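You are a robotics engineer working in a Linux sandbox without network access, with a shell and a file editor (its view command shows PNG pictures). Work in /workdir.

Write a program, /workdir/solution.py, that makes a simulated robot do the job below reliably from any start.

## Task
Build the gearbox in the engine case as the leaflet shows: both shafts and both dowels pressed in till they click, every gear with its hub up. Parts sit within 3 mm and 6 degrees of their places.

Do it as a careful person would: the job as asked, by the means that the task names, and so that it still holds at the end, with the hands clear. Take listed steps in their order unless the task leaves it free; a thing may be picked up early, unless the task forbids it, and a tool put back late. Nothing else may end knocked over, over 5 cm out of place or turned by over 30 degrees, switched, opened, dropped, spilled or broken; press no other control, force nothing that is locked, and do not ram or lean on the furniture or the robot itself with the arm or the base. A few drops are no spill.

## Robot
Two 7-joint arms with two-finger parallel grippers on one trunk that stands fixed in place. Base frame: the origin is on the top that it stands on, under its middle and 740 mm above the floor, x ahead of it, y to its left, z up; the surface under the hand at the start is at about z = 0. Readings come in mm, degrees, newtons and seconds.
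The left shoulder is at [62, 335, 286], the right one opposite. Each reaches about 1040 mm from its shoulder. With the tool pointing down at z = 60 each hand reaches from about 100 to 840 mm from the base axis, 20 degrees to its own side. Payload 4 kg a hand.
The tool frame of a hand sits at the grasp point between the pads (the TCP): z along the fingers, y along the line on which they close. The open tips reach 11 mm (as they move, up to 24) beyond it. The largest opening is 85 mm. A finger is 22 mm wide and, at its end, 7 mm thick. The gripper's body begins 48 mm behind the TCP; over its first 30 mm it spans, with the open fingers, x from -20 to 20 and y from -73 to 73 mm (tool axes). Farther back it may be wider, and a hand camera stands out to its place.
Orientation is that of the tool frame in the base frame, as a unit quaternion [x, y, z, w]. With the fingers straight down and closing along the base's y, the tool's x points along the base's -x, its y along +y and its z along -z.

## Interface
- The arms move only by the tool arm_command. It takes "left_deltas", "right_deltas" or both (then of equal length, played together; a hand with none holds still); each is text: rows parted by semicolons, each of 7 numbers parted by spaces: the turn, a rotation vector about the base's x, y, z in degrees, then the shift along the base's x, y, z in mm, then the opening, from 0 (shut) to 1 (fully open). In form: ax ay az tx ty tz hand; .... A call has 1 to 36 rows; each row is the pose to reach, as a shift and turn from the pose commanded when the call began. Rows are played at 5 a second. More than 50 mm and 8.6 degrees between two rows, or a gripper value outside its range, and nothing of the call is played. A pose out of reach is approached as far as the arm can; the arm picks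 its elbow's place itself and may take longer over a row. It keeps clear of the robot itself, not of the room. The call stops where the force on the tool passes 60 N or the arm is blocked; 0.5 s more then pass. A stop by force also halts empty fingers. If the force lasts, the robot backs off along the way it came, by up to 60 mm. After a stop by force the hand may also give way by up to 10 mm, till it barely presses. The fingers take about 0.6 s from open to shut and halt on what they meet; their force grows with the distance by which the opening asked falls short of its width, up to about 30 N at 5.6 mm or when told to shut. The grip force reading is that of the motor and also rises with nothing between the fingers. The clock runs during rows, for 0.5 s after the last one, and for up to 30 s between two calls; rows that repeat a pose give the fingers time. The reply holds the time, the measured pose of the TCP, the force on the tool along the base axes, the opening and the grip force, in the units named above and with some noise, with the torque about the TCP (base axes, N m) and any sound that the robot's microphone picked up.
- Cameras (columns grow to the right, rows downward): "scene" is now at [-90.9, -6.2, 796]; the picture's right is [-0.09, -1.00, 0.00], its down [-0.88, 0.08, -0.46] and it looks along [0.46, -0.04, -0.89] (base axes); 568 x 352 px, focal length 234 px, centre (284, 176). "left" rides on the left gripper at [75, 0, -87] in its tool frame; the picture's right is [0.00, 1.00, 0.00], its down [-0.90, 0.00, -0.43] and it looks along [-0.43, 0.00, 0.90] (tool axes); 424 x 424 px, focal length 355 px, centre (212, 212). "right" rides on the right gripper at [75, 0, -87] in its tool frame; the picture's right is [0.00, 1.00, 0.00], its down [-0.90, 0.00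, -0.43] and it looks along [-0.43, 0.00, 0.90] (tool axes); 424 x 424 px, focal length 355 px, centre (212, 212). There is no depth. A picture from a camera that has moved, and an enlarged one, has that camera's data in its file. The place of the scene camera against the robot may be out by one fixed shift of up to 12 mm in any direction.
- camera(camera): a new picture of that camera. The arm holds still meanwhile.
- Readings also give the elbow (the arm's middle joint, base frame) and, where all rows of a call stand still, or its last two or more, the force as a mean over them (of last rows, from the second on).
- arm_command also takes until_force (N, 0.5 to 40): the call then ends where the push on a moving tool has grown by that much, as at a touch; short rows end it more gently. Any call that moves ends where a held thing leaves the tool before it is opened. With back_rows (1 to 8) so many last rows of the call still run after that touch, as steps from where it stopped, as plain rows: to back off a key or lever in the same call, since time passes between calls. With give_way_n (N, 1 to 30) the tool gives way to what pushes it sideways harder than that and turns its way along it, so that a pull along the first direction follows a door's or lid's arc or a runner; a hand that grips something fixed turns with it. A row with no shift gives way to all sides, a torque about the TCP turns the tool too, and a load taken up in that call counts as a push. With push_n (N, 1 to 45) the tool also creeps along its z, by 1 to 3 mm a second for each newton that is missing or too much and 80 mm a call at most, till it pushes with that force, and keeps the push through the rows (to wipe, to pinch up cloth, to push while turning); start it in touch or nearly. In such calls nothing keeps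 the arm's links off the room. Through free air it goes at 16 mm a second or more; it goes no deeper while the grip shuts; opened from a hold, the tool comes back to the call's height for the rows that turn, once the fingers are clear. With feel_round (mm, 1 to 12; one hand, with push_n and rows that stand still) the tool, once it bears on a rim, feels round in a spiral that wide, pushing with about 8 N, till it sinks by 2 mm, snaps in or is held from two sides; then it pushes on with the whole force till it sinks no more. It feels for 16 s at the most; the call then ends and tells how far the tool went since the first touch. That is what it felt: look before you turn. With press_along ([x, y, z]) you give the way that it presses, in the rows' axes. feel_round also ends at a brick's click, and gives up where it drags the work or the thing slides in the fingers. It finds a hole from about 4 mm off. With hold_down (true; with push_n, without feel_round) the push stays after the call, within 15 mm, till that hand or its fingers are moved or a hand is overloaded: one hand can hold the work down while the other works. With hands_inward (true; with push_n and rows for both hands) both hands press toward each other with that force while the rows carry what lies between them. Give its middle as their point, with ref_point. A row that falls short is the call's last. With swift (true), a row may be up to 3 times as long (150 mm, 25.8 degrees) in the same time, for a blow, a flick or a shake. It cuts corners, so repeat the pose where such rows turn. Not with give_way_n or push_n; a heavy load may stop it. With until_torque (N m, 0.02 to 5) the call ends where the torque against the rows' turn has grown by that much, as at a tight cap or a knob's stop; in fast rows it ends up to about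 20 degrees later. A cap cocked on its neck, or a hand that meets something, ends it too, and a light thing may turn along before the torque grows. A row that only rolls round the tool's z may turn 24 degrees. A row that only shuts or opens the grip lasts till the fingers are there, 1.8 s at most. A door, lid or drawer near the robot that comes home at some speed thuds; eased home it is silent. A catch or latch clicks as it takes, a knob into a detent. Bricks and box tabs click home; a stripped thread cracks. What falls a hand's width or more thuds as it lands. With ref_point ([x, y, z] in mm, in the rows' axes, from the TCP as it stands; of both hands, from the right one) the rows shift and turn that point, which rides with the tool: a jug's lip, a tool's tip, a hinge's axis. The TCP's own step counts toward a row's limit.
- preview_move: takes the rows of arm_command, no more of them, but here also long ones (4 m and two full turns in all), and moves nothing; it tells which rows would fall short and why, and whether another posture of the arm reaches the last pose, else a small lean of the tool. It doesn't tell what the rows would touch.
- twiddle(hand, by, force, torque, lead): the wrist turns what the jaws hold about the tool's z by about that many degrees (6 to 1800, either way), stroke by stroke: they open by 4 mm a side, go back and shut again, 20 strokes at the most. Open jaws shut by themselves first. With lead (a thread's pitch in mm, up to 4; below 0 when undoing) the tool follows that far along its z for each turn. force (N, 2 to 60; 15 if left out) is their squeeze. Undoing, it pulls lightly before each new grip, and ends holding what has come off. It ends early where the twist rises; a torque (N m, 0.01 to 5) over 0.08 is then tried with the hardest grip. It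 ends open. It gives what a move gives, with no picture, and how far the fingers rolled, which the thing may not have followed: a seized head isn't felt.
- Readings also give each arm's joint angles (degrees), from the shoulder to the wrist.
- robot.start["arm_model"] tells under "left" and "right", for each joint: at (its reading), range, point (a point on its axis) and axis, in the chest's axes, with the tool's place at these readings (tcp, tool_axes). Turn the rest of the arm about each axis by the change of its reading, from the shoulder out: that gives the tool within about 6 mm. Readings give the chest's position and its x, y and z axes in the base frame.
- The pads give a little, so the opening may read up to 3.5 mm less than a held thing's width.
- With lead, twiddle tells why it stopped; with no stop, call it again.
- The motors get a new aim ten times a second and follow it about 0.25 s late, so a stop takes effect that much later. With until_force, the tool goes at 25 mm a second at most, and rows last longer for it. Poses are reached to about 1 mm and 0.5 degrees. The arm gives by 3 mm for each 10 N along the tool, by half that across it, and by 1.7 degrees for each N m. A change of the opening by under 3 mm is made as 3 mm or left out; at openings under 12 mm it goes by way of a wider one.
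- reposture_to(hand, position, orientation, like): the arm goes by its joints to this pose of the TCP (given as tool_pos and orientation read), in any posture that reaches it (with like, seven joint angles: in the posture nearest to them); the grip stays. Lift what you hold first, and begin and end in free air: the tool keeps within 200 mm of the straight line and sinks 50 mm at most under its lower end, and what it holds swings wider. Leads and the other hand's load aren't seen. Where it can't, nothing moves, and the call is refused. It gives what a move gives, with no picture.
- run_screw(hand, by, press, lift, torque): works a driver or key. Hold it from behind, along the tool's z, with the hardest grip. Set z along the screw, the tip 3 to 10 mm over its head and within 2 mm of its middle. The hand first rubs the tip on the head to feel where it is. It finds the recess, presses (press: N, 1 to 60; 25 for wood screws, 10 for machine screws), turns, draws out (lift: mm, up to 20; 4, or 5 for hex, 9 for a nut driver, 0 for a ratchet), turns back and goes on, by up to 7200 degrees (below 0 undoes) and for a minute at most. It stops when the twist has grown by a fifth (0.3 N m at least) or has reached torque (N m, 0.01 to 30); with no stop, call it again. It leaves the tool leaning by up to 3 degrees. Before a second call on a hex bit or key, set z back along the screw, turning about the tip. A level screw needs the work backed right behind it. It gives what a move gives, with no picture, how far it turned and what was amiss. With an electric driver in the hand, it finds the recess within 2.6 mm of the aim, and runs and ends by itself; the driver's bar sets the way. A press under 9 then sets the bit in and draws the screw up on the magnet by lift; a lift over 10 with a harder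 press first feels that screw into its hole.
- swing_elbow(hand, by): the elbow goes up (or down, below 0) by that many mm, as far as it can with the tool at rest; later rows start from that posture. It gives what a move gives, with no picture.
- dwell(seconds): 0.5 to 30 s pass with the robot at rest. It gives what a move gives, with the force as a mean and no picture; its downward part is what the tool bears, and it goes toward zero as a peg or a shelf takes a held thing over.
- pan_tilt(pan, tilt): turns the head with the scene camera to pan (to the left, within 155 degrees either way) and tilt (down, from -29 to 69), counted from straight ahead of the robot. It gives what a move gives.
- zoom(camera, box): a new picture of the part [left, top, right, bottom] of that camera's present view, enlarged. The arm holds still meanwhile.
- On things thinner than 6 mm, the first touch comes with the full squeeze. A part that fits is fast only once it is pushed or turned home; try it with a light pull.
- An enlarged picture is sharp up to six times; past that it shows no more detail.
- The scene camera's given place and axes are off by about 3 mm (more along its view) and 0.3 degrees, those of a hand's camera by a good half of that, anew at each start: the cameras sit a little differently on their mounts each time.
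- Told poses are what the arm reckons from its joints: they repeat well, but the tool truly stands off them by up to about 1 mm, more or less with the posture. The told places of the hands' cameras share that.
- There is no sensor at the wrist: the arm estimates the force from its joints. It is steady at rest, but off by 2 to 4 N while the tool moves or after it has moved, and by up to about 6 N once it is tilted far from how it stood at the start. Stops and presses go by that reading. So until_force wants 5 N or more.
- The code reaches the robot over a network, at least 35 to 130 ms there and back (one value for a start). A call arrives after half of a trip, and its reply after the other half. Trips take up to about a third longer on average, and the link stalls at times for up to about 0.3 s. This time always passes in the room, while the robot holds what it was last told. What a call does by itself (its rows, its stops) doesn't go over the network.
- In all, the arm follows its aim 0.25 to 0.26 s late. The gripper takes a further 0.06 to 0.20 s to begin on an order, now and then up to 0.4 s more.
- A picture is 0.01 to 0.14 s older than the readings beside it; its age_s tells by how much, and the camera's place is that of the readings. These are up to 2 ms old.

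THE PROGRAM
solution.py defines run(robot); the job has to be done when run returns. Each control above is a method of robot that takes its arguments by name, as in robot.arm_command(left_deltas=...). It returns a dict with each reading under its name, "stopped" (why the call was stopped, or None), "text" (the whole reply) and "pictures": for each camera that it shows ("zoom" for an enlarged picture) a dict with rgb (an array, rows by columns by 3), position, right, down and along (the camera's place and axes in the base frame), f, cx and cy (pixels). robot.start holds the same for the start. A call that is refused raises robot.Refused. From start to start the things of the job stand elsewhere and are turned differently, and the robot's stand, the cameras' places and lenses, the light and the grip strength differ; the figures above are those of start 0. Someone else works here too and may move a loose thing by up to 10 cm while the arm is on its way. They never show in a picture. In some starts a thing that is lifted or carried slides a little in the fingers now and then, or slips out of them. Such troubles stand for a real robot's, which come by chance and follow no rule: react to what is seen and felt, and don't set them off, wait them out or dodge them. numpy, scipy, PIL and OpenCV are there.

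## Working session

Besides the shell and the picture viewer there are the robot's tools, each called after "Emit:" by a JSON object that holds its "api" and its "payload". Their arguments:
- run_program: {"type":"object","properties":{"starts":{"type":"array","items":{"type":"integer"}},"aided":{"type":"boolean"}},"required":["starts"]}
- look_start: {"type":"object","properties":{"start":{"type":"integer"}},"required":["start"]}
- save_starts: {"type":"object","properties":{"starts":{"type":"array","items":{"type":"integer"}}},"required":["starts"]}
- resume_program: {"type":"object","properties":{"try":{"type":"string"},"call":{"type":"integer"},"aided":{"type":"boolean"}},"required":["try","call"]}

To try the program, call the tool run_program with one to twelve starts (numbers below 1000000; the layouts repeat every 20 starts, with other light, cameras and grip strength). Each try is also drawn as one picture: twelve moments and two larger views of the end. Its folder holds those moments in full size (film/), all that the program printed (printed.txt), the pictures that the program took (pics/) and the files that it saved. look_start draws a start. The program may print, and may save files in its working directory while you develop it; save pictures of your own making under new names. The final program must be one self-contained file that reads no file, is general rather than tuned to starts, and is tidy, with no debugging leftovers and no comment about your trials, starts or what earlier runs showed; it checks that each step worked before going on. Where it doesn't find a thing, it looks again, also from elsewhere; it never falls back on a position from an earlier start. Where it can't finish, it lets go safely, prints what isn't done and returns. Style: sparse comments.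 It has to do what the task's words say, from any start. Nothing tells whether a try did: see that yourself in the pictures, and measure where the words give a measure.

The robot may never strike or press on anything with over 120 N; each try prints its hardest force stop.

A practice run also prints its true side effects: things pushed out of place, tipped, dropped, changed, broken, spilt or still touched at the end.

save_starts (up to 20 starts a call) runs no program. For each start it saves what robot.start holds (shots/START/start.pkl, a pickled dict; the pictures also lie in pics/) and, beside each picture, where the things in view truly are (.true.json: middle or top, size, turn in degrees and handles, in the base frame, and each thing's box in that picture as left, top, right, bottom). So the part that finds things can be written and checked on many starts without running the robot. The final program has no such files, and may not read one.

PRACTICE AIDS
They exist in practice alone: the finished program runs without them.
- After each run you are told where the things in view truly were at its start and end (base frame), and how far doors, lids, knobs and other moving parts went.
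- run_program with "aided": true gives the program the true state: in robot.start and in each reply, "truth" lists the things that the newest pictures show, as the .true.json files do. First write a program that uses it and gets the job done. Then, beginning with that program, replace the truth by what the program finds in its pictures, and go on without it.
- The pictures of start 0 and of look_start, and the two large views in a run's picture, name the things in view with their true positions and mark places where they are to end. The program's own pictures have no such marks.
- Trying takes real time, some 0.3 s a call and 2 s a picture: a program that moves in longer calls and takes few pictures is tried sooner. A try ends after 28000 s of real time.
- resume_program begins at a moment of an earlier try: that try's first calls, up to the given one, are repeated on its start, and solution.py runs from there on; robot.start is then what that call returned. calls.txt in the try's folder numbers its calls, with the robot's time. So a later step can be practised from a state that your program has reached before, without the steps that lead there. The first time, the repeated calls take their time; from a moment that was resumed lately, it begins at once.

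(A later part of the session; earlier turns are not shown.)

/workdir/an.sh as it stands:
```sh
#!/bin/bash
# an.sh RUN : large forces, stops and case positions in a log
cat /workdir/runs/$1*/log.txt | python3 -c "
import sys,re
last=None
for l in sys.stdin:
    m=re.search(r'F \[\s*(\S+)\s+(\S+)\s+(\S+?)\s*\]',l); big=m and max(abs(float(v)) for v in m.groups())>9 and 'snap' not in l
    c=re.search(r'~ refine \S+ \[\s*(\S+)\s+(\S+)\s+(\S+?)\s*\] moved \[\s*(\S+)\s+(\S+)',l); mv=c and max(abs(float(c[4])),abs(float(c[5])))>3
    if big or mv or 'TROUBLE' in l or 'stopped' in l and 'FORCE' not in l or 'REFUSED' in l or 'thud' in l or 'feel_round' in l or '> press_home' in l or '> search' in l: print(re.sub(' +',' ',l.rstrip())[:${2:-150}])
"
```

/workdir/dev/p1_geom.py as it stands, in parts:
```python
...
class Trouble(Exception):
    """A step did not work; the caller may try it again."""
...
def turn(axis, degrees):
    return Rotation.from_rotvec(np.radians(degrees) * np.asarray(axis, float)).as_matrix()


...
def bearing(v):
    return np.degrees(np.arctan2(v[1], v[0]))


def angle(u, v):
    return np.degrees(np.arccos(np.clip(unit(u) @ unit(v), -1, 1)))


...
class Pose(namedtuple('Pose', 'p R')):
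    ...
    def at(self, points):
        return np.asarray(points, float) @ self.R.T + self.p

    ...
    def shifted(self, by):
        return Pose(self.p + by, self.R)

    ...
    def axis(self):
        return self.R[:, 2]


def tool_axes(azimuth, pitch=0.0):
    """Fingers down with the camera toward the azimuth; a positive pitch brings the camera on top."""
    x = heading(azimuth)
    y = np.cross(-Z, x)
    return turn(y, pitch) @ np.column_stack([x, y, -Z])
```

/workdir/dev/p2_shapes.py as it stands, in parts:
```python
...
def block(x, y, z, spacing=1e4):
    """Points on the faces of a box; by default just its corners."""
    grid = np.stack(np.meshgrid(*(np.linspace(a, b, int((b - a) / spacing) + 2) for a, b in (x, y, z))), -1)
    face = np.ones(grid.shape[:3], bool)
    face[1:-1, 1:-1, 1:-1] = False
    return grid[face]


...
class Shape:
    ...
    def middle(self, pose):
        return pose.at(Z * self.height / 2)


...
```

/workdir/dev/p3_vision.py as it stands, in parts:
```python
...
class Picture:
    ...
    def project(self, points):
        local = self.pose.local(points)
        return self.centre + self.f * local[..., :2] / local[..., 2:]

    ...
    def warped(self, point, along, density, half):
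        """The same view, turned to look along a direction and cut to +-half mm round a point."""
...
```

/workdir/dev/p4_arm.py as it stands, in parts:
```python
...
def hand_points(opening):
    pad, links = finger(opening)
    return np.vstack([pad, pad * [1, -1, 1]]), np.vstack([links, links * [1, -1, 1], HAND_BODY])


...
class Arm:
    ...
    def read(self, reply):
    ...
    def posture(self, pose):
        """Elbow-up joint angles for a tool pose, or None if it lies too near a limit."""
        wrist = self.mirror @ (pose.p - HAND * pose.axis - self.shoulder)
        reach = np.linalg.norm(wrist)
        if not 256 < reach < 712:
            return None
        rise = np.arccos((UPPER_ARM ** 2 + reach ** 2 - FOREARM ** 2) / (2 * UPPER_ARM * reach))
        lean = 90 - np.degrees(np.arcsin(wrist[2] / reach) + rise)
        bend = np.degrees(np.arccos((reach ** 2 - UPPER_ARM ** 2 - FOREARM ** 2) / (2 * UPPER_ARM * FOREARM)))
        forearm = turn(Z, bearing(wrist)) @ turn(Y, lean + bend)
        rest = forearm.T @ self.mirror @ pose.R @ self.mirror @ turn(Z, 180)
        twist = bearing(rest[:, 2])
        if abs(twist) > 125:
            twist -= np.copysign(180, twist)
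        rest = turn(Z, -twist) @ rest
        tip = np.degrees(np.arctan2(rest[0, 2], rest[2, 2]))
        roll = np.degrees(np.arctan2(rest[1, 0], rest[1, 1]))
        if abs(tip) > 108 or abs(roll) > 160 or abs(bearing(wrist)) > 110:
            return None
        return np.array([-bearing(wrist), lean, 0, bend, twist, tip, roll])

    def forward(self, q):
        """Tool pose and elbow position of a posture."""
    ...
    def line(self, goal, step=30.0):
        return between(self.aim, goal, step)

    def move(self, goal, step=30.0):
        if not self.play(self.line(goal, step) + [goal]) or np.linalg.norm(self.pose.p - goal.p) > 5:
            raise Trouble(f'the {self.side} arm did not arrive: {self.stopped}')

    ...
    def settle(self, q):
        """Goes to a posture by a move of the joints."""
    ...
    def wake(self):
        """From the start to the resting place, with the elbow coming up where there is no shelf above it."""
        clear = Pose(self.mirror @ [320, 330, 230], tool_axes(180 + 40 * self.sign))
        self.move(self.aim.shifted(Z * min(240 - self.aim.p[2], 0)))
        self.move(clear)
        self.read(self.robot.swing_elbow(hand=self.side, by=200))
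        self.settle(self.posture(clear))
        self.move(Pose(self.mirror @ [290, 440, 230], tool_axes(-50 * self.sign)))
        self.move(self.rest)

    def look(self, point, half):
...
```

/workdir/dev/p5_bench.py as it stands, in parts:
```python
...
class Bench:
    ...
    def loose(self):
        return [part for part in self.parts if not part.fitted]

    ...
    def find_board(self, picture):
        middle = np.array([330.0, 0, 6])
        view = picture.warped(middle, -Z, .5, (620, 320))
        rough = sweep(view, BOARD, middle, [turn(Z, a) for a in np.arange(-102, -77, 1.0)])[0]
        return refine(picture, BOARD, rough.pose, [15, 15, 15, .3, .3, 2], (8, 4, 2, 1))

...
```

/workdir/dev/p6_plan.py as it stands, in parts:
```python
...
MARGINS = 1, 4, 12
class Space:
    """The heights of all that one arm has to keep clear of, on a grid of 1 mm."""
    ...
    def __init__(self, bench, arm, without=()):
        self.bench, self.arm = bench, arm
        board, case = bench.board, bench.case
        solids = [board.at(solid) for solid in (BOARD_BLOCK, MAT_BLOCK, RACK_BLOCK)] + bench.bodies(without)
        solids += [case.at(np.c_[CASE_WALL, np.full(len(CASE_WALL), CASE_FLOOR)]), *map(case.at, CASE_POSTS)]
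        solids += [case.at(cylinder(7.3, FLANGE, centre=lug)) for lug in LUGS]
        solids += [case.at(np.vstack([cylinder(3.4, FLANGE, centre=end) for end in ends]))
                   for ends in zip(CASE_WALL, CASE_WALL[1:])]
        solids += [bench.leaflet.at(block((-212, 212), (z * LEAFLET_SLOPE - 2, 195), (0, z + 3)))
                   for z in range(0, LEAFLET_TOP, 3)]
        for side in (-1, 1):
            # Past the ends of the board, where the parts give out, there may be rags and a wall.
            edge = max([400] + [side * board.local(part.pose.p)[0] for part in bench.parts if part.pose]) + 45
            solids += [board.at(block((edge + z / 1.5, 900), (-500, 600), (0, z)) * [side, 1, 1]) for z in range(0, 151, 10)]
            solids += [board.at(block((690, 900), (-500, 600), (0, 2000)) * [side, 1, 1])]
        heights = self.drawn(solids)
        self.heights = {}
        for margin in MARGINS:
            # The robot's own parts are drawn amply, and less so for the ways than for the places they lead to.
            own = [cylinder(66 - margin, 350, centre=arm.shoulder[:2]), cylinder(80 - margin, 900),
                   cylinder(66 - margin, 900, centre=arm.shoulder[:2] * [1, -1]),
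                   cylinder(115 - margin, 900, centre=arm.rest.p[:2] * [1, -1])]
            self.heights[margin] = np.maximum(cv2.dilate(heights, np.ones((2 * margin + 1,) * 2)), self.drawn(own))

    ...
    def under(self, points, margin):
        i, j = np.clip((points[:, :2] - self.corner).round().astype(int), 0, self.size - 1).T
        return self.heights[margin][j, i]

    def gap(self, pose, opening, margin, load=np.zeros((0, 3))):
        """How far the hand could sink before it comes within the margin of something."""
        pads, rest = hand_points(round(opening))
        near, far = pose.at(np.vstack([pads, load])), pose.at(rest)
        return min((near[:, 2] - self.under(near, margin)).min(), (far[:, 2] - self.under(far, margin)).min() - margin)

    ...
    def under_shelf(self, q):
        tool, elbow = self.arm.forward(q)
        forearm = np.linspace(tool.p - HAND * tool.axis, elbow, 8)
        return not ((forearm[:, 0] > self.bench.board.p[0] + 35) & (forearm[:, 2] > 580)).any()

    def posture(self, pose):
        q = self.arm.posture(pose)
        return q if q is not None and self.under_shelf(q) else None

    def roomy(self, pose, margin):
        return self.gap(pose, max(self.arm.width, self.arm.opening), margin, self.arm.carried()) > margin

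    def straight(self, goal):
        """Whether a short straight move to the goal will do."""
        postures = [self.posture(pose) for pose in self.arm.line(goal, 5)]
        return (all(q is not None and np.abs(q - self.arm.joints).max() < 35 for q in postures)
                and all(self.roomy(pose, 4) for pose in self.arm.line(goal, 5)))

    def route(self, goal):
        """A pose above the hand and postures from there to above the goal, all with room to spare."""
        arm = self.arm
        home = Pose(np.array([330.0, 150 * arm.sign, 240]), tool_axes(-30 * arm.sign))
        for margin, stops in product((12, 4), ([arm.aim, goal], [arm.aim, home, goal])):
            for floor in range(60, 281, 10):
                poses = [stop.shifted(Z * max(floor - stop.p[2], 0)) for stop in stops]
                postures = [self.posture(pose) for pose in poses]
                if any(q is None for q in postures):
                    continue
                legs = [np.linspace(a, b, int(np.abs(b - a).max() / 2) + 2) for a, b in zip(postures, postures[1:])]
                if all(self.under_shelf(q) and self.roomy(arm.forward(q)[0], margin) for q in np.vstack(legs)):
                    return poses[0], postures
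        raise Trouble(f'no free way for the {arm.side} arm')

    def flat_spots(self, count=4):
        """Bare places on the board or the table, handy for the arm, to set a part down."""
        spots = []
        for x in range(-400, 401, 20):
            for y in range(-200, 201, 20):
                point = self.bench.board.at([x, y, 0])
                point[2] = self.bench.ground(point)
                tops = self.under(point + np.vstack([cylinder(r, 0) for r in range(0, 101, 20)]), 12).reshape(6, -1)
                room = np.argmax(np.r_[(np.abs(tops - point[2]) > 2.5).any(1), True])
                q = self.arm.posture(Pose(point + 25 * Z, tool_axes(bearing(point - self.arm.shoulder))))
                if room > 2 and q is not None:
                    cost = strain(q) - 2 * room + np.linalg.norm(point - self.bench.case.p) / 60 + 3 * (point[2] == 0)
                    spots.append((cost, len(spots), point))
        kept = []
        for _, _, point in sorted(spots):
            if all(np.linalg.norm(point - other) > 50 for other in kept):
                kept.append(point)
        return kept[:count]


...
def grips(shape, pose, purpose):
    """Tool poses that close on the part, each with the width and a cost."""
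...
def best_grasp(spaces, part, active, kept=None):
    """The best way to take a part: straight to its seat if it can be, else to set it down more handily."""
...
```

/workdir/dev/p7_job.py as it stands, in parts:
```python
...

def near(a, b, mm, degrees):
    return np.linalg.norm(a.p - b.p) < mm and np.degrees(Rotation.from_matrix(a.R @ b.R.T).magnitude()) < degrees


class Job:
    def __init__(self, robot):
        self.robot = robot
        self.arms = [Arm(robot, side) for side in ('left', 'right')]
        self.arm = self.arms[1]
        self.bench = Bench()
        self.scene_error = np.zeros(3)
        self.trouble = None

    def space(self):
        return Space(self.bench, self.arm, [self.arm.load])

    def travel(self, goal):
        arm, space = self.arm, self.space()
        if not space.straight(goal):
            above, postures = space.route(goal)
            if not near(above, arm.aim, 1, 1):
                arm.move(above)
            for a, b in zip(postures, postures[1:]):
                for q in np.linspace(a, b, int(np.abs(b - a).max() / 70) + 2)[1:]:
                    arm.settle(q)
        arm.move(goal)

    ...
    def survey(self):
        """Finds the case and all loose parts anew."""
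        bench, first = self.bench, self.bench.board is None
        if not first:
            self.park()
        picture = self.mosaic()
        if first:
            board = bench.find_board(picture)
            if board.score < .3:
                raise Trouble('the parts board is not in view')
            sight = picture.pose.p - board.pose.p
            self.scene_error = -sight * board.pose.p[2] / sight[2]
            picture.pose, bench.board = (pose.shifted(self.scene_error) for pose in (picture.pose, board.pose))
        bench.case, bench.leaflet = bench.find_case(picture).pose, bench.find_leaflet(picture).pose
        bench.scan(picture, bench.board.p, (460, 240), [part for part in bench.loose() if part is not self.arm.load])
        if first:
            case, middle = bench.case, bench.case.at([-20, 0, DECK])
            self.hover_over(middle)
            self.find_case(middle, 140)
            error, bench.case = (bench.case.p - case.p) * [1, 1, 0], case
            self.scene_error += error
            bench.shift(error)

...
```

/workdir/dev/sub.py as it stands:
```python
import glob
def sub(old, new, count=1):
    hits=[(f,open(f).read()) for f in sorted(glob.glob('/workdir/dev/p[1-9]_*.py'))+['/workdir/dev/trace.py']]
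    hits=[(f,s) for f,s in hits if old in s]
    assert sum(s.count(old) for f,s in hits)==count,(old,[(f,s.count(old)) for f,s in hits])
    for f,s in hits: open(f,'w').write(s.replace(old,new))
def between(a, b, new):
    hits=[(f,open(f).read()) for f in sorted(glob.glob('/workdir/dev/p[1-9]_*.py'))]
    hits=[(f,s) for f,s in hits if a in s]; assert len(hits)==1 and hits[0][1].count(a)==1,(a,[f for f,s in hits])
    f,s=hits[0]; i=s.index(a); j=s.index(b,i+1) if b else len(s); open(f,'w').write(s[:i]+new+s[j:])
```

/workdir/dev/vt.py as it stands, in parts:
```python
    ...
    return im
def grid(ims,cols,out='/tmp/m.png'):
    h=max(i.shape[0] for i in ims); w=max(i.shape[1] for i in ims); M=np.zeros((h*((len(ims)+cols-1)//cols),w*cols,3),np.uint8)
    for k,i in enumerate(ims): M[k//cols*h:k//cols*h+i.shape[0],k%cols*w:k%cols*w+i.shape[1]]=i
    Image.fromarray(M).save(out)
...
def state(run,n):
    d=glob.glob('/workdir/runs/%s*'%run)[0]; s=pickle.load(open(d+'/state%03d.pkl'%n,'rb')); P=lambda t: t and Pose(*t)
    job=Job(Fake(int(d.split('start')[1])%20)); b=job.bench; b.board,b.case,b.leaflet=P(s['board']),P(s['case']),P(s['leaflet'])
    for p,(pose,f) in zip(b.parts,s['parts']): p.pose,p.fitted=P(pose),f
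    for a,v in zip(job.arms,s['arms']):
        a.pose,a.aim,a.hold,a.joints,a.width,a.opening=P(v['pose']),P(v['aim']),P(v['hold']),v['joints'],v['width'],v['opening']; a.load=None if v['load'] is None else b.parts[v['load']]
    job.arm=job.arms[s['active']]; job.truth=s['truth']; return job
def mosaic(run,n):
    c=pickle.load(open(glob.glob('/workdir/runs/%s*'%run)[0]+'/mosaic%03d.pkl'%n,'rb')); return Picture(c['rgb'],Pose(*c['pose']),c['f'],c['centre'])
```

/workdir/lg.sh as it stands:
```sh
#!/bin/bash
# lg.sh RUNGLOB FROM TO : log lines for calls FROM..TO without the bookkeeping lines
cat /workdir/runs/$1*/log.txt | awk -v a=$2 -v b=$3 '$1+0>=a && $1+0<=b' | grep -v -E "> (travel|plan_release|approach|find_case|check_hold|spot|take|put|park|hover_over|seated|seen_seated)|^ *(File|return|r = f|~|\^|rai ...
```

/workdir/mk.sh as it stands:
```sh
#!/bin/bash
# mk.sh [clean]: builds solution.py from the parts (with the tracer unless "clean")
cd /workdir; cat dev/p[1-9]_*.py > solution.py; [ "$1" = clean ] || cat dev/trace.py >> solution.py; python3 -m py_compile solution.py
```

```bash
cd /workdir && cat > /tmp/e.py <<'EOF'
exec(open('/workdir/dev/sub.py').read())
sub('''    def posture(self, pose):
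        """Elbow-up joint angles for a tool pose, or None if it lies too near a limit."""''','''    def posture(self, pose, like=None):
        """Elbow-up joint angles for a tool pose, or None if it lies too near a limit."""''')
sub("        if abs(twist) > 125:\n","        if abs(twist) > 125 if like is None else abs(twist - like[4]) > 90:\n")
sub('''    def posture(self, pose):
        q = self.arm.posture(pose)''','''    def posture(self, pose, like=None):
        q = self.arm.posture(pose, like)''')
sub("postures = [self.posture(pose) for pose in self.arm.line(goal, 5)]","postures = [self.posture(pose, self.arm.joints) for pose in self.arm.line(goal, 5)]")
sub("postures = [self.posture(pose) for pose in poses]","postures = [self.posture(poses[0], arm.joints)] + [self.posture(pose) for pose in poses[1:]]")
sub('''            for a, b in zip(postures, postures[1:]):
                for q in np.linspace(a, b, int(np.abs(b - a).max() / 70) + 2)[1:]:''','''            if np.abs(postures[0] - arm.joints).max() > 45:
                raise Trouble(f'the {arm.side} arm stands in an unforeseen posture')
            for a, b in zip(postures, postures[1:]):
                for q in np.linspace(a, b, int(np.abs(b - a).max() / 70) + 2)[1:]:''')
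EOF
python3 /tmp/e.py; cat > /tmp/b5.py <<'EOF'
exec(open('/workdir/dev/vt.py').read())
for run,n,k in (('020_start5',288,11),('020_start6',28,0),('020_start7',164,6)):
    job=state(run,n); b=job.bench; part=b.parts[k]
    print(run,[p.name for p in b.loose() if not p.pose],part.pose and part.shape.middle(part.pose),job.arm.side,job.arm.aim.p,job.arm.joints,job.arm.load, 'leaflet',b.leaflet.p)
    sp=job.space(); a=job.arm
    print('  start',sp.posture(a.aim,a.joints),[round(sp.gap(a.aim,85,m)) for m in MARGINS])
    if not part.pose: continue
    g=best_grasp([Space(b,a,[part]) for a in job.arms],part,job.arm)
    if not g: continue
    print('  ',g.cost,g.arm.side,g.pose.p,g.pose.axis,bearing(g.pose.R[:,0]),g.opening)
    sp=Space(b,g.arm)
    for z in (0,40,100,160,220): 
        p=g.pose.shifted(-20*g.pose.axis+z*Z); print('  ',z,[round(sp.gap(p,min(g.opening+20,85),m)) for m in MARGINS],sp.posture(p), g.arm.posture(p) is not None)
EOF
python3 /tmp/b5.py; ./lg.sh 020_start6 19 28 130 | tail -22
```

```text
020_start5 [] [373.07 134.87  17.78] right [ 130. -520.  260.] [-65.7 -11.5   3.4 125.6   0.8  66.1  58.9] None leaflet [464.47  27.23  -0.2 ]
  start [-69.78 -11.56   0.   125.74   0.    65.82  59.78] [99, 99, 95]
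   7.361772072979824 right [359.46 138.57  40.52] [ 0.63 -0.17 -0.76] 164.76566415946047 24.0
   0 [18, 15, -10] [80.12 53.48  0.   88.2  51.56 56.25 47.95] True
   40 [58, 55, 30] [80.12 49.34  0.   87.79 49.34 59.14 52.1 ] True
   100 [118, 115, 90] [80.12 43.72  0.   85.87 46.33 64.21 58.44] True
   160 [178, 175, 150] [80.12 38.95  0.   82.37 43.85 70.05 64.79] True
   220 [238, 235, 210] [80.12 35.2   0.   77.26 42.04 76.55 71.1 ] True
020_start6 ['large silver gear', 'small black gear'] [ 390.74 -129.96   71.05] right [431.02  65.93 226.  ] [51.3 35.3  8.4 72.1 -5.1 73.1 77. ] None leaflet [482.86  44.57  -1.31]
  start [46.87 35.2   0.   72.24  0.   72.56 73.13] [200, 200, 184]
   0.7675143424857207 right [ 390.51 -130.35   84.55] [ 0.  0. -1.] 105.00000000000001 30.4
   0 [24, 21, -42] [ 31.14  27.02   0.   114.68   0.    38.3   73.86] True
   40 [64, 61, -2] [ 31.14  22.61   0.   111.88   0.    45.51  73.86] True
   100 [124, 121, 58] [ 31.14  17.16   0.   106.43   0.    56.41  73.86] True
   160 [184, 181, 118] None True
   220 [244, 241, 178] None True
020_start7 [] [ 173.8  -358.78   20.07] left [130. 520. 260.] [-21.9 -16.6  36.6 126.6  10.4  67.2  43. ] None leaflet [468.29 -65.02  -0.45]
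  start [-69.71 -11.58   0.   125.71   0.    65.87  59.71] [98, -1705, -1718]
   5.272186248851489 left [ 174.52 -358.09   37.69] [-0.12 -0.12 -0.98] 44.99999999999999 50.15
   0 [27, 27, 13] [  76.53   62.73    0.     49.01   -9.54   63.31 -117.61] True
   40 [67, 67, 53] [  76.53   60.29    0.     46.76   -9.19   67.94 -118.44] True
   100 [127, 127, 113] [  76.53   57.64    0.     41.29   -8.78   75.96 -119.77] True
   160 [187, 187, 173] [  76.53   56.7     0.     32.33   -8.54   85.75 -121.28] True
   220 [247, 247, 233] None False
 26 58.0 ~ refine 0.87 [275.5 38.6 27. ] moved [ 0.7 0.7 -0. ] tilt 0.5
 26 58.0 ~ refine 0.88 [275.5 38.6 26.8] moved [ 0. -0. -0.2] tilt 0.5
 26 58.0 black main shaft (array([ 390.7, -130. , 71. ]), 0)
 26 58.0 silver countershaft (array([ 390.3, -190.1, 71.1]), 1)
 26 58.0 largest silver gear (array([174.7, 319. , 20.1]), 0)
 26 58.0 large silver gear None
 26 58.0 small black gear None
 26 58.0 small silver gear (array([422. , 175.6, 20.2]), 1)
 26 58.0 middle black gear (array([ 194.5, -246. , 20.3]), 1)
 26 58.0 smallest silver gear (array([133.8, 196.2, 8.3]), 1)
 26 58.0 large black gear (array([121. , -70. , 8.3]), 1)
 26 58.0 bronze bush (array([ 351.5, -172.6, 18. ]), 2)
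 26 58.0 first dowel (array([390.7, 228.1, 17.4]), 92)
 26 58.0 second dowel (array([ 422. , -162.8, 18.1]), 96)
 26 58.0 case [275.4 38.5 14. ] scene [2.7 6.8 1.1] lens [array([ 77.1, -0.9, -86.7]), array([ 74.4, 0.8, -88.5])]
 26 58.0 > install black main shaft
 26 58.0 > search 
 27 60.8 . arm r [431.2 66. 226. ] az120 t0.3 F [-1.7 -0.6 1.5] w 85.3 
 28 60.8 TROUBLE no free way for the right arm
 28 60.8 TROUBLE no free way for the right arm
 28 60.8 TROUBLE no free way for the right arm
 28 60.8 Traceback (most recent call last):
```

```bash
cd /workdir && cat > /tmp/e.py <<'EOF'
exec(open('/workdir/dev/sub.py').read())
sub("            solids += [board.at(block((690, 900), (-500, 600), (0, 2000)) * [side, 1, 1])]\n","            solids += [board.at(block((690, 900), (-500, 600), (0, 2000 if side > 0 else 220)) * [side, 1, 1])]\n")
sub("        return not ((forearm[:, 0] > self.bench.board.p[0] + 35) & (forearm[:, 2] > 580)).any()","""        edge = np.array([self.bench.board.p[0] + 90, 625])
        return np.hypot(*(edge - forearm[:, ::2]).clip(0).T).min() > 50""")
between("    def route(self, goal):","    def flat_spots",'''    def passable(self, a, b, margin):
        return all(self.under_shelf(q) and self.roomy(self.arm.forward(q)[0], margin)
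                   for q in np.linspace(a, b, int(np.abs(b - a).max() / 2) + 2))

    def route(self, goal):
        """A pose above the hand and postures from there to above the goal, all with room to spare."""
        arm = self.arm
        outer, inner = (Pose(arm.mirror @ point, tool_axes(azimuth * arm.sign))
                        for point, azimuth in (([260, 320, 200], 0), ([270, 130, 200], -40)))
        for margin, vias in product((12, 4), ([], [outer], [inner], [outer, inner], [inner, outer])):
            for floor in range(60, 281, 10):
                poses = [stop.shifted(Z * max(floor - stop.p[2], 0)) for stop in (arm.aim, *vias, goal)]
                postures = [arm.joints if near(poses[0], arm.aim, 1, 1) else self.posture(poses[0], arm.joints)]
                postures += map(self.posture, poses[1:])
                if all(q is not None for q in postures) and all(
                        self.passable(a, b, margin) for a, b in zip(postures, postures[1:])):
                    return poses[0], postures
        raise Trouble(f'no free way for the {arm.side} arm')

''')
between("def near(a, b, mm, degrees):","class Job:","")
sub('''def tool_axes(azimuth''','''def near(a, b, mm, degrees):
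    return np.linalg.norm(a.p - b.p) < mm and np.degrees(Rotation.from_matrix(a.R @ b.R.T).magnitude()) < degrees


def tool_axes(azimuth''')
sub('''            if not near(above, arm.aim, 1, 1):
                arm.move(above)
            if np.abs(postures[0] - arm.joints).max() > 45:
                raise Trouble(f'the {arm.side} arm stands in an unforeseen posture')
''','''            while not near(above, arm.aim, 1, 1):
                arm.move(above)
                above, postures = space.route(goal)
''')
sub("        self.move(self.rest)\n","        self.settle(self.posture(self.rest))\n")
sub('''        if first:
            board = bench.find_board(picture)
            if board.score < .3:
                raise Trouble('the parts board is not in view')
''','''        board = bench.find_board(picture)
        if board.score < .3:
            raise Trouble('the parts board is not in view')
        if first:
''')
sub('''            picture.pose, bench.board = (pose.shifted(self.scene_error) for pose in (picture.pose, board.pose))
''','''            picture.pose = picture.pose.shifted(self.scene_error)
        bench.board = Pose((board.pose.p + first * self.scene_error) * [1, 1, 0], turn(Z, bearing(board.pose.R[:, 0])))
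''')
EOF
python3 /tmp/e.py; cat > /tmp/b6.py <<'EOF'
exec(open('/workdir/dev/vt.py').read())
rng=np.random.default_rng(int(sys.argv[1]))
for run,n in (('020_start5',288),('020_start6',28),('020_start7',164),('020_start4',362))[int(sys.argv[1])::2]:
    job=state(run,n); b=job.bench
    for a in job.arms:
        a.load=None; a.width=a.opening=75; sp=Space(b,a); P=[a.rest]
        while len(P)<40:
            R=tool_axes(rng.uniform(0,360),rng.choice([0,0,0,20,-20,45,-45])); p=Pose(np.array([rng.uniform(120,500),rng.uniform(-450,450),rng.choice([80,160,226])]),R)
            if sp.posture(p) is not None and sp.roomy(p,4): P.append(p)
        bad=[];ts=[];nv=[]
        for i in range(1,40):
            for s,g in ((P[0],P[i]),(P[i],P[0]),(P[i],P[i-1])):
                a.aim=a.pose=s; a.joints=a.posture(s); t=time.time()
                try: nv.append(len(sp.route(g)[1])-2)
                except Trouble: bad.append(i) if g is not P[i-1] or i==1 else bad.append(-i)
                ts.append(time.time()-t)
        print(run,a.side,'fail',bad,'vias',np.bincount(nv),'t %.2f max %.1f'%(np.mean(ts),max(ts)),[(P[i].p.round(),P[i].axis) for i in sorted({i for i in bad if i>0})[:3]])
EOF
(python3 /tmp/b6.py 0 > /tmp/o1.txt 2>&1 &  python3 /tmp/b6.py 1 > /tmp/o2.txt 2>&1; wait); cat /tmp/o1.txt /tmp/o2.txt
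```

```text
020_start5 left fail [] vias [83 34] t 0.09 max 0.9 []
020_start5 right fail [1, 1, 1] vias [99 15] t 0.12 max 4.9 [(array([467., -21., 226.]), array([-0.34, -0.01, -0.94]))]
020_start7 left fail [] vias [87 30] t 0.11 max 1.9 []
020_start7 right fail [] vias [91 26] t 0.06 max 0.5 []
020_start6 left fail [] vias [80 37] t 0.09 max 0.6 []
020_start6 right fail [] vias [95 22] t 0.06 max 0.4 []
020_start4 left fail [] vias [109   8] t 0.05 max 0.6 []
020_start4 right fail [] vias [94 23] t 0.06 max 0.3 []
```

```bash
cd /workdir && ./mk.sh; ./lg.sh 020_start7 63 69 130; ./an.sh 020_start8; ./lg.sh 020_start8 126 129 130;  ./lg.sh 020_start8 148 151 130; ./lg.sh 020_start8 170 173 130; cat > /tmp/b7.py <<'EOF'
exec(open('/workdir/dev/vt.py').read())
job=state('020_start6',28); b=job.bench; part=b.parts[3]; part.pose=Pose(np.array([200,437,0.]),np.eye(3)); b.parts[2].fitted=True
a=job.arms[0]; sp=Space(b,a,[part]); n=0
for pose,w,c in grips(part.shape,part.pose,'fit'):
    q=a.posture(pose)
    if q is None: continue
    g=[round(sp.gap(pose,o,1),1) for o in (w,w+7)]; n+=1
    if g[0]>-12: print(round(bearing(pose.R[:,0])),round(angle(pose.axis,-Z)),g,sp.posture(pose.shifted(60*Z-20*pose.axis)) is not None)
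print(n)
EOF
python3 /tmp/b7.py | head -40 | paste - - -
```

```text
 63 129.2 . rep r [115.9 61.9 233.3] az15 t0.3 F [ 2.3 -0.8 -0.3] w 29.1 
 64 130.8 . arm r [115.7 61.6 232.9] az15 t0.1 F [ 1.4 -0.8 0.6] w 85.2 
 65 130.8 ~ find 0.91 [133.1 68.3 9.7] moved [ 2.6 2.9 -13.6] tilt 0.8
 65 130.8 ~ refine 0.93 [132.8 68.2 8. ] moved [-0. -0. -0.] tilt 0.0
 65 130.8 = True TRUE [133.0, 68.0, 8.0] t0 err [-0.2 0.2 -0. ]
 66 134.7 . rep r [132.9 68.4 64.9] az15 t0.0 F [0.3 0. 0. ] w 85.2 
 67 135.9 . arm r [132.8 68.4 65.1] az15 t0.1 F [0.2 0.1 0. ] w 75.3 
 67 135.9 = grasp 3.9 right [132.8 68.2 19.6] w 61 open 75
 68 137.1 . arm r [133.2 67.5 39.1] az15 t0.0 F [ 0.5 -1.4 -0.1] w 75.3 
 69 137.1 ~ polish 0.01 [132.5 68.5 8. ] moved [-0.3 0.2 0. ] tilt 0.0
 69 137.1 TROUBLE the largest silver gear has been moved
 69 137.1 > recover 
129 226.1 . arm l [355.8 264.6 75. ] az-45 t0.1 F [-0.9 1.7 -2.2] w 29.2 ['stopped in row 5 (left hand): the held thing left the tool']
129 226.1 TROUBLE the small silver gear slipped out
151 255.4 . arm l [354.6 265.1 170.8] az0 t0.3 F [ 0.3 1.5 -2.5] w 18.9 ['stopped in row 5 (left hand): the held thing left the tool']
151 255.4 TROUBLE the small silver gear slipped out
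173 284.9 . arm l [353. 259.7 164.4] az0 t0.5 F [-0.7 2.4 -1.4] w 12.4 ['stopped in row 4 (left hand): the held thing left the tool']
173 284.9 TROUBLE the small silver gear slipped out
126 221.2 ~ polish 0.90 [355.7 264.8 20. ] moved [-0.3 0.2 -0. ] tilt 0.0
127 223.2 . arm l {'uf': 8} [355.8 264.6 34.7] az-45 t0.2 F [-0.9 0.2 -0.9] w 58.8 
128 224.6 . arm l [356. 264.6 34.7] az-45 t0.2 F [-1. 0.2 -1.1] w 44.4 
129 226.1 . arm l [355.8 264.6 75. ] az-45 t0.1 F [-0.9 1.7 -2.2] w 29.2 ['row 5 : the held thing left the tool']
129 226.1 TROUBLE the small silver gear slipped out
129 226.1 > recover 
148 250.4 . arm l {'uf': 8} [355.3 264.9 35. ] az0 t0.3 F [ 0.2 1. -1.5] w 59.2 
149 252.1 . arm l [355.5 265. 35.1] az0 t0.2 F [-0.1 0.7 -1.7] w 44.4 
150 253.8 . arm l [355.3 265. 75. ] az0 t0.2 F [ 0.2 0.8 -3. ] w 44.4 
150 253.8 = fit 1.5 [275.5 -3.7 91.2] open 56
151 255.4 . arm l [354.6 265.1 170.8] az0 t0.3 F [ 0.3 1.5 -2.5] w 18.9 ['row 5 : the held thing left the tool']
151 255.4 TROUBLE the small silver gear slipped out
151 255.4 > recover 
170 280.3 . arm l {'uf': 8} [353.3 259.2 34.6] az0 t0.3 F [0.1 1.5 0.5] w 59.7 
171 281.7 . arm l [353.2 259.2 34.8] az0 t0.2 F [-0.9 1.2 -0.2] w 44.0 
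172 283.5 . arm l [353. 259.6 75.2] az0 t0.1 F [ 0.1 1.1 -2.2] w 44.0 
172 283.5 = fit 1.5 [275.4 -3.6 90.9] open 56
173 284.9 . arm l [353. 259.7 164.4] az0 t0.5 F [-0.7 2.4 -1.4] w 12.4 ['row 4 : the held thing left the tool']
173 284.9 TROUBLE the small silver gear slipped out
173 284.9 > recover 
45 20 [np.float64(-10.4), np.float64(-10.8)] True	60 20 [np.float64(-9.1), np.float64(-9.1)] True	59
```

```bash
cd /workdir && cat > /tmp/b7.py <<'EOF'
exec(open('/workdir/dev/vt.py').read())
job=state('020_start6',28); b=job.bench; part=b.parts[3]; part.pose=Pose(np.array([200,437,0.]),np.eye(3)); b.parts[2].fitted=True
a=job.arms[0]; sp=Space(b,a,[part]); n=0
for pose,w,c in grips(part.shape,part.pose,'fit'):
    az=bearing(pose.R[:,1])+90
    if abs(abs(az%180)-90)>16 or angle(pose.axis,-Z)>41 or pose.axis[1]>0: continue
    q=a.posture(pose); pts=pose.at(np.vstack(hand_points(round(w+7)))); g=pts[:,2]-sp.under(pts,1)
    print(round(az),round(angle(pose.axis,-Z)),None if q is None else q.round(),'%.0f'%g.min(),pts[g.argmin()].round())
EOF
python3 /tmp/b7.py | grep -v " 0 None\| 10 None"; python3 - <<'EOF'
exec(open('/workdir/dev/vt.py').read())
p=mosaic('020_start6',20) if 0 else None
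import glob; f=sorted(glob.glob('/workdir/runs/020_start6/mosaic*'))[0]; p=mosaic('020_start6',int(f[-7:-4]))
v=p.warped(np.array([330,330,0.]),-Z,1.6,(330,230)); im=v.rgb.astype(np.uint8)
for x in range(100,600,100):
    for y in range(100,700,100): u=v.project([[x,y,0]])[0].astype(int); cv2.circle(im,tuple(u.tolist()),2,(255,0,0),-1); cv2.putText(im,'%d,%d'%(x,y),tuple(u.tolist()),0,.35,(255,255,0))
Image.fromarray(im).save('/tmp/m.png')
EOF
```

```text
255 20 None 2 [173. 450.   2.]
270 20 None 2 [170. 442.   2.]
-75 20 None 2 [170. 434.   2.]
75 20 [-51.  36.   0. 140. -19.  24.  -4.] -18 [215. 560.  62.]
90 20 [-57.  35.   0. 142. -30.  22.  -3.] -18 [183. 560.  62.]
105 20 None -18 [178. 558.  62.]
75 30 [-55.  41.   0. 131. -16.  37.  -4.] -53 [218. 571.  47.]
90 30 [-62.  41.   0. 135. -24.  34.  -4.] -53 [183. 571.  47.]
105 30 [-69.  40.   0. 139. -35.  31.  -1.] -53 [182. 571.  47.]
255 30 None 2 [173. 449.   2.]
270 30 None 2 [170. 441.   2.]
-75 30 None 2 [166. 432.   2.]
255 40 None -12 [213. 572.  88.]
270 40 None -12 [222. 571.  88.]
-75 40 None -12 [187. 572.  88.]
75 40 [-58.  47.   0. 123. -15.  49.  -4.] -88 [224. 591.  41.]
90 40 [-66.  47.   0. 126. -21.  46.  -4.] -92 [183. 597.  47.]
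105 40 [-74.  47.   0. 131. -29.  42.  -2.] -88 [176. 591.  41.]
```

View /tmp/m.png

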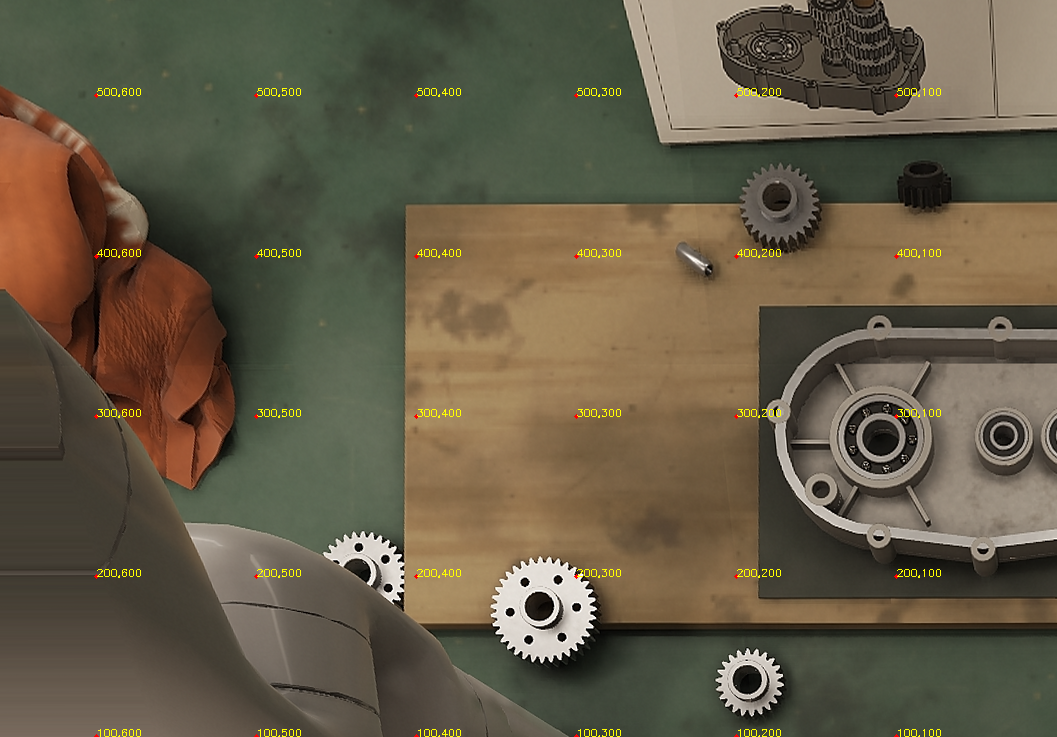

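```bash
cd /workdir && cat > /tmp/e.py <<'EOF'
exec(open('/workdir/dev/sub.py').read())
sub("solids += [board.at(block((edge + z / 1.5, 900), (-500, 600), (0, z)) * [side, 1, 1]) for z in range(0, 151, 10)]","""solids += [board.at(block((edge + z / 1.5, 900), (z / 2 - 85, 600), (0, z)) * [side, 1, 1])
                       for z in range(0, 151, 10)]""")
EOF
python3 /tmp/e.py; ./mk.sh; python3 /tmp/b4.py 6
```

```text
6  r6/p10 l12/p20 r10/p20 r3 l5 r4 r3/p10 r5
```

Emit:
{"api": "run_program", "payload": {"starts": [6,7,9,10,11,12], "aided": true}}

```text
start 6: the program ran to its end; ended at 591 s after 351 calls; force stops 0; side effects: none; picture: runs/021_start6/film.png
truly, at the start (base frame, mm): largest silver gear middle [175.0, 319.0, 20.0], turned 154.0 degrees; small black gear middle [440.0, 88.0, 15.0], turned 49.0 degrees; large silver gear middle [200.0, 437.0, 8.0], turned -54.0 degrees; middle black gear middle [194.0, -245.0, 20.0], turned 138.0 degrees; small silver gear middle [423.0, 176.0, 20.0], turned 103.0 degrees; large black gear middle [121.0, -70.0, 8.0], turned 12.0 degrees; smallest silver gear middle [134.0, 196.0, 8.0], turned 145.0 degrees; bronze bush middle [351.0, -172.0, 18.0], turned 95.0 degrees; black main shaft middle [390.0, -130.0, 71.0], turned -90.0 degrees; silver countershaft middle [390.0, -190.0, 71.0], turned -90.0 degrees; hollow dowel middle [392.0, 229.0, 17.0], turned -38.0 degrees; hollow dowel middle [422.0, -162.0, 17.0], turned 177.0 degrees; gearbox leaflet middle [575.0, 47.0, 133.0], turned -88.0 degrees; gearbox parts board middle [300.0, 60.0, 15.0], turned -90.0 degrees; left engine case middle [271.0, 60.0, 27.0], turned -90.0 degrees; orange shop t-shirt middle [358.0, 633.0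, 44.0], its own corners (two of the hem, then the upper outer ends) [[350.0, 727.0, 3.0], [376.0, 623.0, 2.0], [229.0, 714.0, 12.0], [417.0, 702.0, 1.0]], the middle of its top edge [326.0, 523.0, 5.0], 12% lying open
truly, at the end (base frame, mm): largest silver gear middle [275.0, -3.0, 44.0], turned 96.0 degrees; small black gear middle [275.0, 38.0, 60.0], turned 111.0 degrees; large silver gear middle [275.0, -3.0, 60.0], turned 144.0 degrees; small silver gear middle [275.0, -3.0, 76.0], turned 72.0 degrees; large black gear middle [275.0, 38.0, 92.0], turned 72.0 degrees; smallest silver gear middle [275.0, -3.0, 92.0], turned 70.0 degrees; bronze bush middle [275.0, -3.0, 105.0], turned -174.0 degrees; black main shaft middle [275.0, 38.0, 75.0], turned -88.0 degrees; silver countershaft middle [275.0, -3.0, 75.0], turned -45.0 degrees; hollow dowel middle [241.0, 147.0, 41.0], turned -106.0 degrees; hollow dowel middle [318.0, -36.0, 41.0], turned -122.0 degrees; orange shop t-shirt middle [358.0, 633.0, 44.0], its own corners (two of the hem, then the upper outer ends) [[350.0, 727.0, 3.0], [376.0, 623.0, 2.0], [229.0, 714.0, 12.0], [417.0, 702.0, 1.0]], the middle of its top edge [326.0, 523.0, 5.0], 12% lying open
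fitted 12, 351 calls, sim 591 s, real 374 s []

start 7: the program ran to its end; ended at 635 s after 374 calls; force stops 0; side effects: none; picture: runs/021_start7/film.png
truly, at the start (base frame, mm): largest silver gear middle [133.0, 68.0, 8.0], turned 101.0 degrees; small black gear middle [414.0, -190.0, 20.0], turned -126.0 degrees; large silver gear middle [341.0, 222.0, 20.0], turned 113.0 degrees; middle black gear middle [175.0, -357.0, 20.0], turned 16.0 degrees; small silver gear middle [378.0, 114.0, 20.0], turned -121.0 degrees; large black gear middle [153.0, -131.0, 15.0], turned 56.0 degrees; smallest silver gear middle [202.0, 193.0, 20.0], turned 81.0 degrees; bronze bush middle [378.0, -438.0, 18.0], turned 7.0 degrees; black main shaft middle [390.0, -280.0, 71.0], turned -90.0 degrees; silver countershaft middle [390.0, -340.0, 71.0], turned -90.0 degrees; hollow dowel middle [255.0, -270.0, 17.0], turned 105.0 degrees; hollow dowel middle [427.0, -55.0, 17.0], turned 134.0 degrees; gearbox leaflet middle [561.0, -59.0, 133.0], turned -88.0 degrees; left engine case middle [271.0, -90.0, 27.0], turned -90.0 degrees; gearbox parts board middle [300.0, -90.0, 15.0], turned -90.0 degrees
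truly, at the end (base frame, mm): largest silver gear middle [275.0, -153.0, 44.0], turned 27.0 degrees; small black gear middle [275.0, -112.0, 60.0], turned -91.0 degrees; large silver gear middle [275.0, -153.0, 60.0], turned 148.0 degrees; small silver gear middle [275.0, -153.0, 76.0], turned -91.0 degrees; large black gear middle [275.0, -112.0, 92.0], turned 145.0 degrees; smallest silver gear middle [275.0, -153.0, 92.0], turned 81.0 degrees; black main shaft middle [275.0, -112.0, 75.0], turned -61.0 degrees; hollow dowel middle [318.0, -186.0, 41.0], turned 28.0 degrees; orange shop t-shirt middle [358.0, 483.0, 44.0], its own corners (two of the hem, then the upper outer ends) [[350.0, 577.0, 3.0], [376.0, 473.0, 2.0], [229.0, 564.0, 12.0], [417.0, 552.0, 1.0]], the middle of its top edge [326.0, 373.0, 5.0], 12% lying open
fitted 12, 374 calls, sim 634 s, real 375 s ['268:first dowel slipped out', '318:second dowel slipped out']

start 9: the program ran to its end; ended at 497 s after 311 calls; force stops 0; side effects: none; picture: runs/021_start9/film.png
truly, at the start (base frame, mm): largest silver gear middle [199.0, 174.0, 15.0], turned -164.0 degrees; small black gear middle [328.0, -264.0, 20.0], turned 144.0 degrees; large silver gear middle [369.0, 290.0, 20.0], turned 35.0 degrees; middle black gear middle [199.0, -371.0, 8.0], turned -20.0 degrees; small silver gear middle [449.0, 67.0, 20.0], turned 7.0 degrees; large black gear middle [184.0, -36.0, 8.0], turned 155.0 degrees; smallest silver gear middle [209.0, 294.0, 15.0], turned 32.0 degrees; bronze bush middle [452.0, -379.0, 18.0], turned 115.0 degrees; black main shaft middle [440.0, -230.0, 71.0], turned -90.0 degrees; silver countershaft middle [440.0, -290.0, 71.0], turned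 -90.0 degrees; hollow dowel middle [479.0, -125.0, 17.0], turned -140.0 degrees; gearbox leaflet middle [613.0, -43.0, 133.0], turned -89.0 degrees; gearbox parts board middle [350.0, -40.0, 15.0], turned -90.0 degrees; left engine case middle [321.0, -40.0, 27.0], turned -90.0 degrees
truly, at the end (base frame, mm): largest silver gear middle [325.0, -103.0, 44.0], turned 137.0 degrees; large silver gear middle [325.0, -103.0, 60.0], turned 95.0 degrees; small silver gear middle [325.0, -103.0, 76.0], turned -38.0 degrees; large black gear middle [325.0, -62.0, 92.0], turned 80.0 degrees; smallest silver gear middle [325.0, -103.0, 92.0], turned -38.0 degrees; bronze bush middle [325.0, -103.0, 105.0], turned -155.0 degrees; black main shaft middle [325.0, -62.0, 75.0], turned -75.0 degrees; silver countershaft middle [325.0, -103.0, 75.0], turned -45.0 degrees; hollow dowel middle [368.0, -136.0, 41.0], turned -12.0 degrees; orange shop t-shirt middle [408.0, 533.0, 44.0], its own corners (two of the hem, then the upper outer ends) [[400.0, 627.0, 3.0], [426.0, 523.0, 2.0], [279.0, 614.0, 12.0], [467.0, 602.0, 1.0]], the middle of its top edge [376.0, 423.0, 5.0], 12% lying open
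fitted 12, 311 calls, sim 497 s, real 307 s []

start 10: the program ran to its end; ended at 31 s after 19 calls; force stops 0; side effects: none; picture: runs/021_start10/film.png
truly, at the start (base frame, mm): largest silver gear middle [194.0, 416.0, 14.0], turned -166.0 degrees; small black gear middle [366.0, -44.0, 20.0], turned 77.0 degrees; large silver gear middle [367.0, 342.0, 20.0], turned 32.0 degrees; middle black gear middle [177.0, -195.0, 8.0], turned -22.0 degrees; small silver gear middle [467.0, 8.0, 20.0], turned 98.0 degrees; large black gear middle [197.0, 84.0, 8.0], turned 83.0 degrees; smallest silver gear middle [183.0, 323.0, 8.0], turned -14.0 degrees; bronze bush middle [298.0, -233.0, 18.0], turned 85.0 degrees; black main shaft middle [440.0, -80.0, 71.0], turned -90.0 degrees; silver countershaft middle [440.0, -140.0, 71.0], turned -90.0 degrees; hollow dowel middle [416.0, 24.0, 19.0], turned -85.0 degrees; hollow dowel middle [507.0, 175.0, 5.0], turned -47.0 degrees; gearbox leaflet middle [625.0, 110.0, 133.0], turned -90.0 degrees; left engine case middle [321.0, 110.0, 27.0], turned -90.0 degrees; gearbox parts board middle [350.0, 110.0, 15.0], turned -90.0 degrees; orange shop t-shirt middle [408.0, 683.0, 44.0], its own corners (two of the hem, then the upper outer ends) [[400.0, 777.0, 3.0], [426.0, 673.0, 2.0], [279.0, 764.0, 12.0], [467.0, 752.0, 1.0]], the middle of its top edge [376.0, 573.0, 5.0], 12% lying open
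truly, at the end (base frame, mm): largest silver gear middle [194.0, 416.0, 14.0], turned -166.0 degrees; small black gear middle [366.0, -44.0, 20.0], turned 77.0 degrees; large silver gear middle [367.0, 342.0, 20.0], turned 32.0 degrees; middle black gear middle [177.0, -195.0, 8.0], turned -22.0 degrees; small silver gear middle [467.0, 8.0, 20.0], turned 98.0 degrees; large black gear middle [197.0, 84.0, 8.0], turned 83.0 degrees; smallest silver gear middle [183.0, 323.0, 8.0], turned -14.0 degrees; bronze bush middle [298.0, -233.0, 18.0], turned 85.0 degrees; black main shaft middle [440.0, -80.0, 71.0], turned -90.0 degrees; silver countershaft middle [440.0, -140.0, 71.0], turned -90.0 degrees; hollow dowel middle [507.0, 175.0, 5.0], turned -47.0 degrees; orange shop t-shirt middle [408.0, 683.0, 44.0], its own corners (two of the hem, then the upper outer ends) [[400.0, 777.0, 3.0], [426.0, 673.0, 2.0], [279.0, 764.0, 12.0], [467.0, 752.0, 1.0]], the middle of its top edge [376.0, 573.0, 5.0], 12% lying open
Stopped: no free way for the right arm. Not fitted: black main shaft, silver countershaft, largest silver gear, large silver gear, small black gear, small silver gear, middle black gear, smallest silver gear, large black gear, bronze bush, first dowel, second dowel
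fitted 0, 19 calls, sim 30 s, real 51 s ['19:no free way for right arm']

start 11: the program ran to its end; ended at 620 s after 379 calls; force stops 0; side effects: none; picture: runs/021_start11/film.png
truly, at the start (base frame, mm): largest silver gear middle [153.0, 183.0, 16.0], turned -11.0 degrees; small black gear middle [429.0, -122.0, 20.0], turned 14.0 degrees; large silver gear middle [418.0, 202.0, 20.0], turned -14.0 degrees; middle black gear middle [153.0, -327.0, 14.0], turned -57.0 degrees; small silver gear middle [295.0, 157.0, 20.0], turned -172.0 degrees; large black gear middle [148.0, 12.0, 14.0], turned -152.0 degrees; smallest silver gear middle [192.0, 294.0, 20.0], turned -18.0 degrees; bronze bush middle [439.0, -320.0, 12.0], turned -21.0 degrees; black main shaft middle [390.0, -230.0, 71.0], turned -90.0 degrees; silver countershaft middle [390.0, -290.0, 71.0], turned -90.0 degrees; hollow dowel middle [382.0, -190.0, 17.0], turned -30.0 degrees; gearbox leaflet middle [575.0, -40.0, 133.0], turned -90.0 degrees; left engine case middle [271.0, -40.0, 27.0], turned -90.0 degrees; gearbox parts board middle [300.0, -40.0, 15.0], turned -90.0 degrees; orange shop t-shirt middle [357.0, 533.0, 44.0], its own corners (two of the hem, then the upper outer ends) [[349.0, 627.0, 3.0], [376.0, 523.0, 2.0], [229.0, 614.0, 12.0], [417.0, 602.0, 1.0]], the middle of its top edge [326.0, 423.0, 5.0], 12% lying open
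truly, at the end (base frame, mm): largest silver gear middle [275.0, -103.0, 44.0], turned -54.0 degrees; large silver gear middle [275.0, -103.0, 60.0], turned -54.0 degrees; small silver gear middle [275.0, -103.0, 76.0], turned -157.0 degrees; large black gear middle [275.0, -62.0, 92.0], turned -65.0 degrees; smallest silver gear middle [275.0, -103.0, 92.0], turned -3.0 degrees; bronze bush middle [275.0, -103.0, 105.0], turned 71.0 degrees; black main shaft middle [275.0, -62.0, 75.0], turned -90.0 degrees; silver countershaft middle [275.0, -103.0, 75.0], turned -15.0 degrees; hollow dowel middle [382.0, -190.0, 17.0], turned -30.0 degrees; gearbox leaflet middle [575.0, -40.0, 133.0], turned -90.0 degrees; left engine case middle [271.0, -40.0, 27.0], turned -90.0 degrees; gearbox parts board middle [300.0, -40.0, 15.0], turned -90.0 degrees
SystemError: too many troubles
fitted 11, 379 calls, sim 620 s, real 366 s ['342:no way to take second dowel', '360:no way to take second dowel', '379:no way to take second dowel']

start 12: the program ran to its end; ended at 593 s after 343 calls; force stops 0; side effects: none; picture: runs/021_start12/film.png
truly, at the start (base frame, mm): largest silver gear middle [170.0, 128.0, 8.0], turned -23.0 degrees; small black gear middle [490.0, -194.0, 15.0], turned -40.0 degrees; large silver gear middle [346.0, 331.0, 15.0], turned 118.0 degrees; middle black gear middle [268.0, -300.0, 20.0], turned -122.0 degrees; small silver gear middle [486.0, 175.0, 18.0], turned 176.0 degrees; large black gear middle [177.0, -78.0, 8.0], turned 119.0 degrees; smallest silver gear middle [207.0, 262.0, 15.0], turned -177.0 degrees; bronze bush middle [416.0, -370.0, 18.0], turned 85.0 degrees; black main shaft middle [440.0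, -230.0, 71.0], turned -90.0 degrees; silver countershaft middle [440.0, -290.0, 71.0], turned -90.0 degrees; hollow dowel middle [503.0, 22.0, 5.0], turned -165.0 degrees; gearbox leaflet middle [628.0, -20.0, 133.0], turned -90.0 degrees; gearbox parts board middle [350.0, -40.0, 15.0], turned -90.0 degrees; left engine case middle [321.0, -40.0, 27.0], turned -90.0 degrees
truly, at the end (base frame, mm): largest silver gear middle [325.0, -103.0, 44.0], turned -69.0 degrees; small black gear middle [325.0, -62.0, 60.0], turned -124.0 degrees; large silver gear middle [325.0, -103.0, 60.0], turned 102.0 degrees; small silver gear middle [326.0, -103.0, 76.0], turned 101.0 degrees; large black gear middle [325.0, -61.0, 92.0], turned 59.0 degrees; smallest silver gear middle [325.0, -103.0, 92.0], turned 78.0 degrees; black main shaft middle [325.0, -62.0, 75.0], turned -75.0 degrees; hollow dowel middle [291.0, 47.0, 41.0], turned -31.0 degrees; hollow dowel middle [368.0, -136.0, 41.0], turned 8.0 degrees; orange shop t-shirt middle [407.0, 533.0, 44.0], its own corners (two of the hem, then the upper outer ends) [[399.0, 627.0, 3.0], [426.0, 523.0, 2.0], [279.0, 614.0, 12.0], [467.0, 602.0, 1.0]], the middle of its top edge [376.0, 423.0, 5.0], 12% lying open
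fitted 12, 343 calls, sim 593 s, real 359 s []
```

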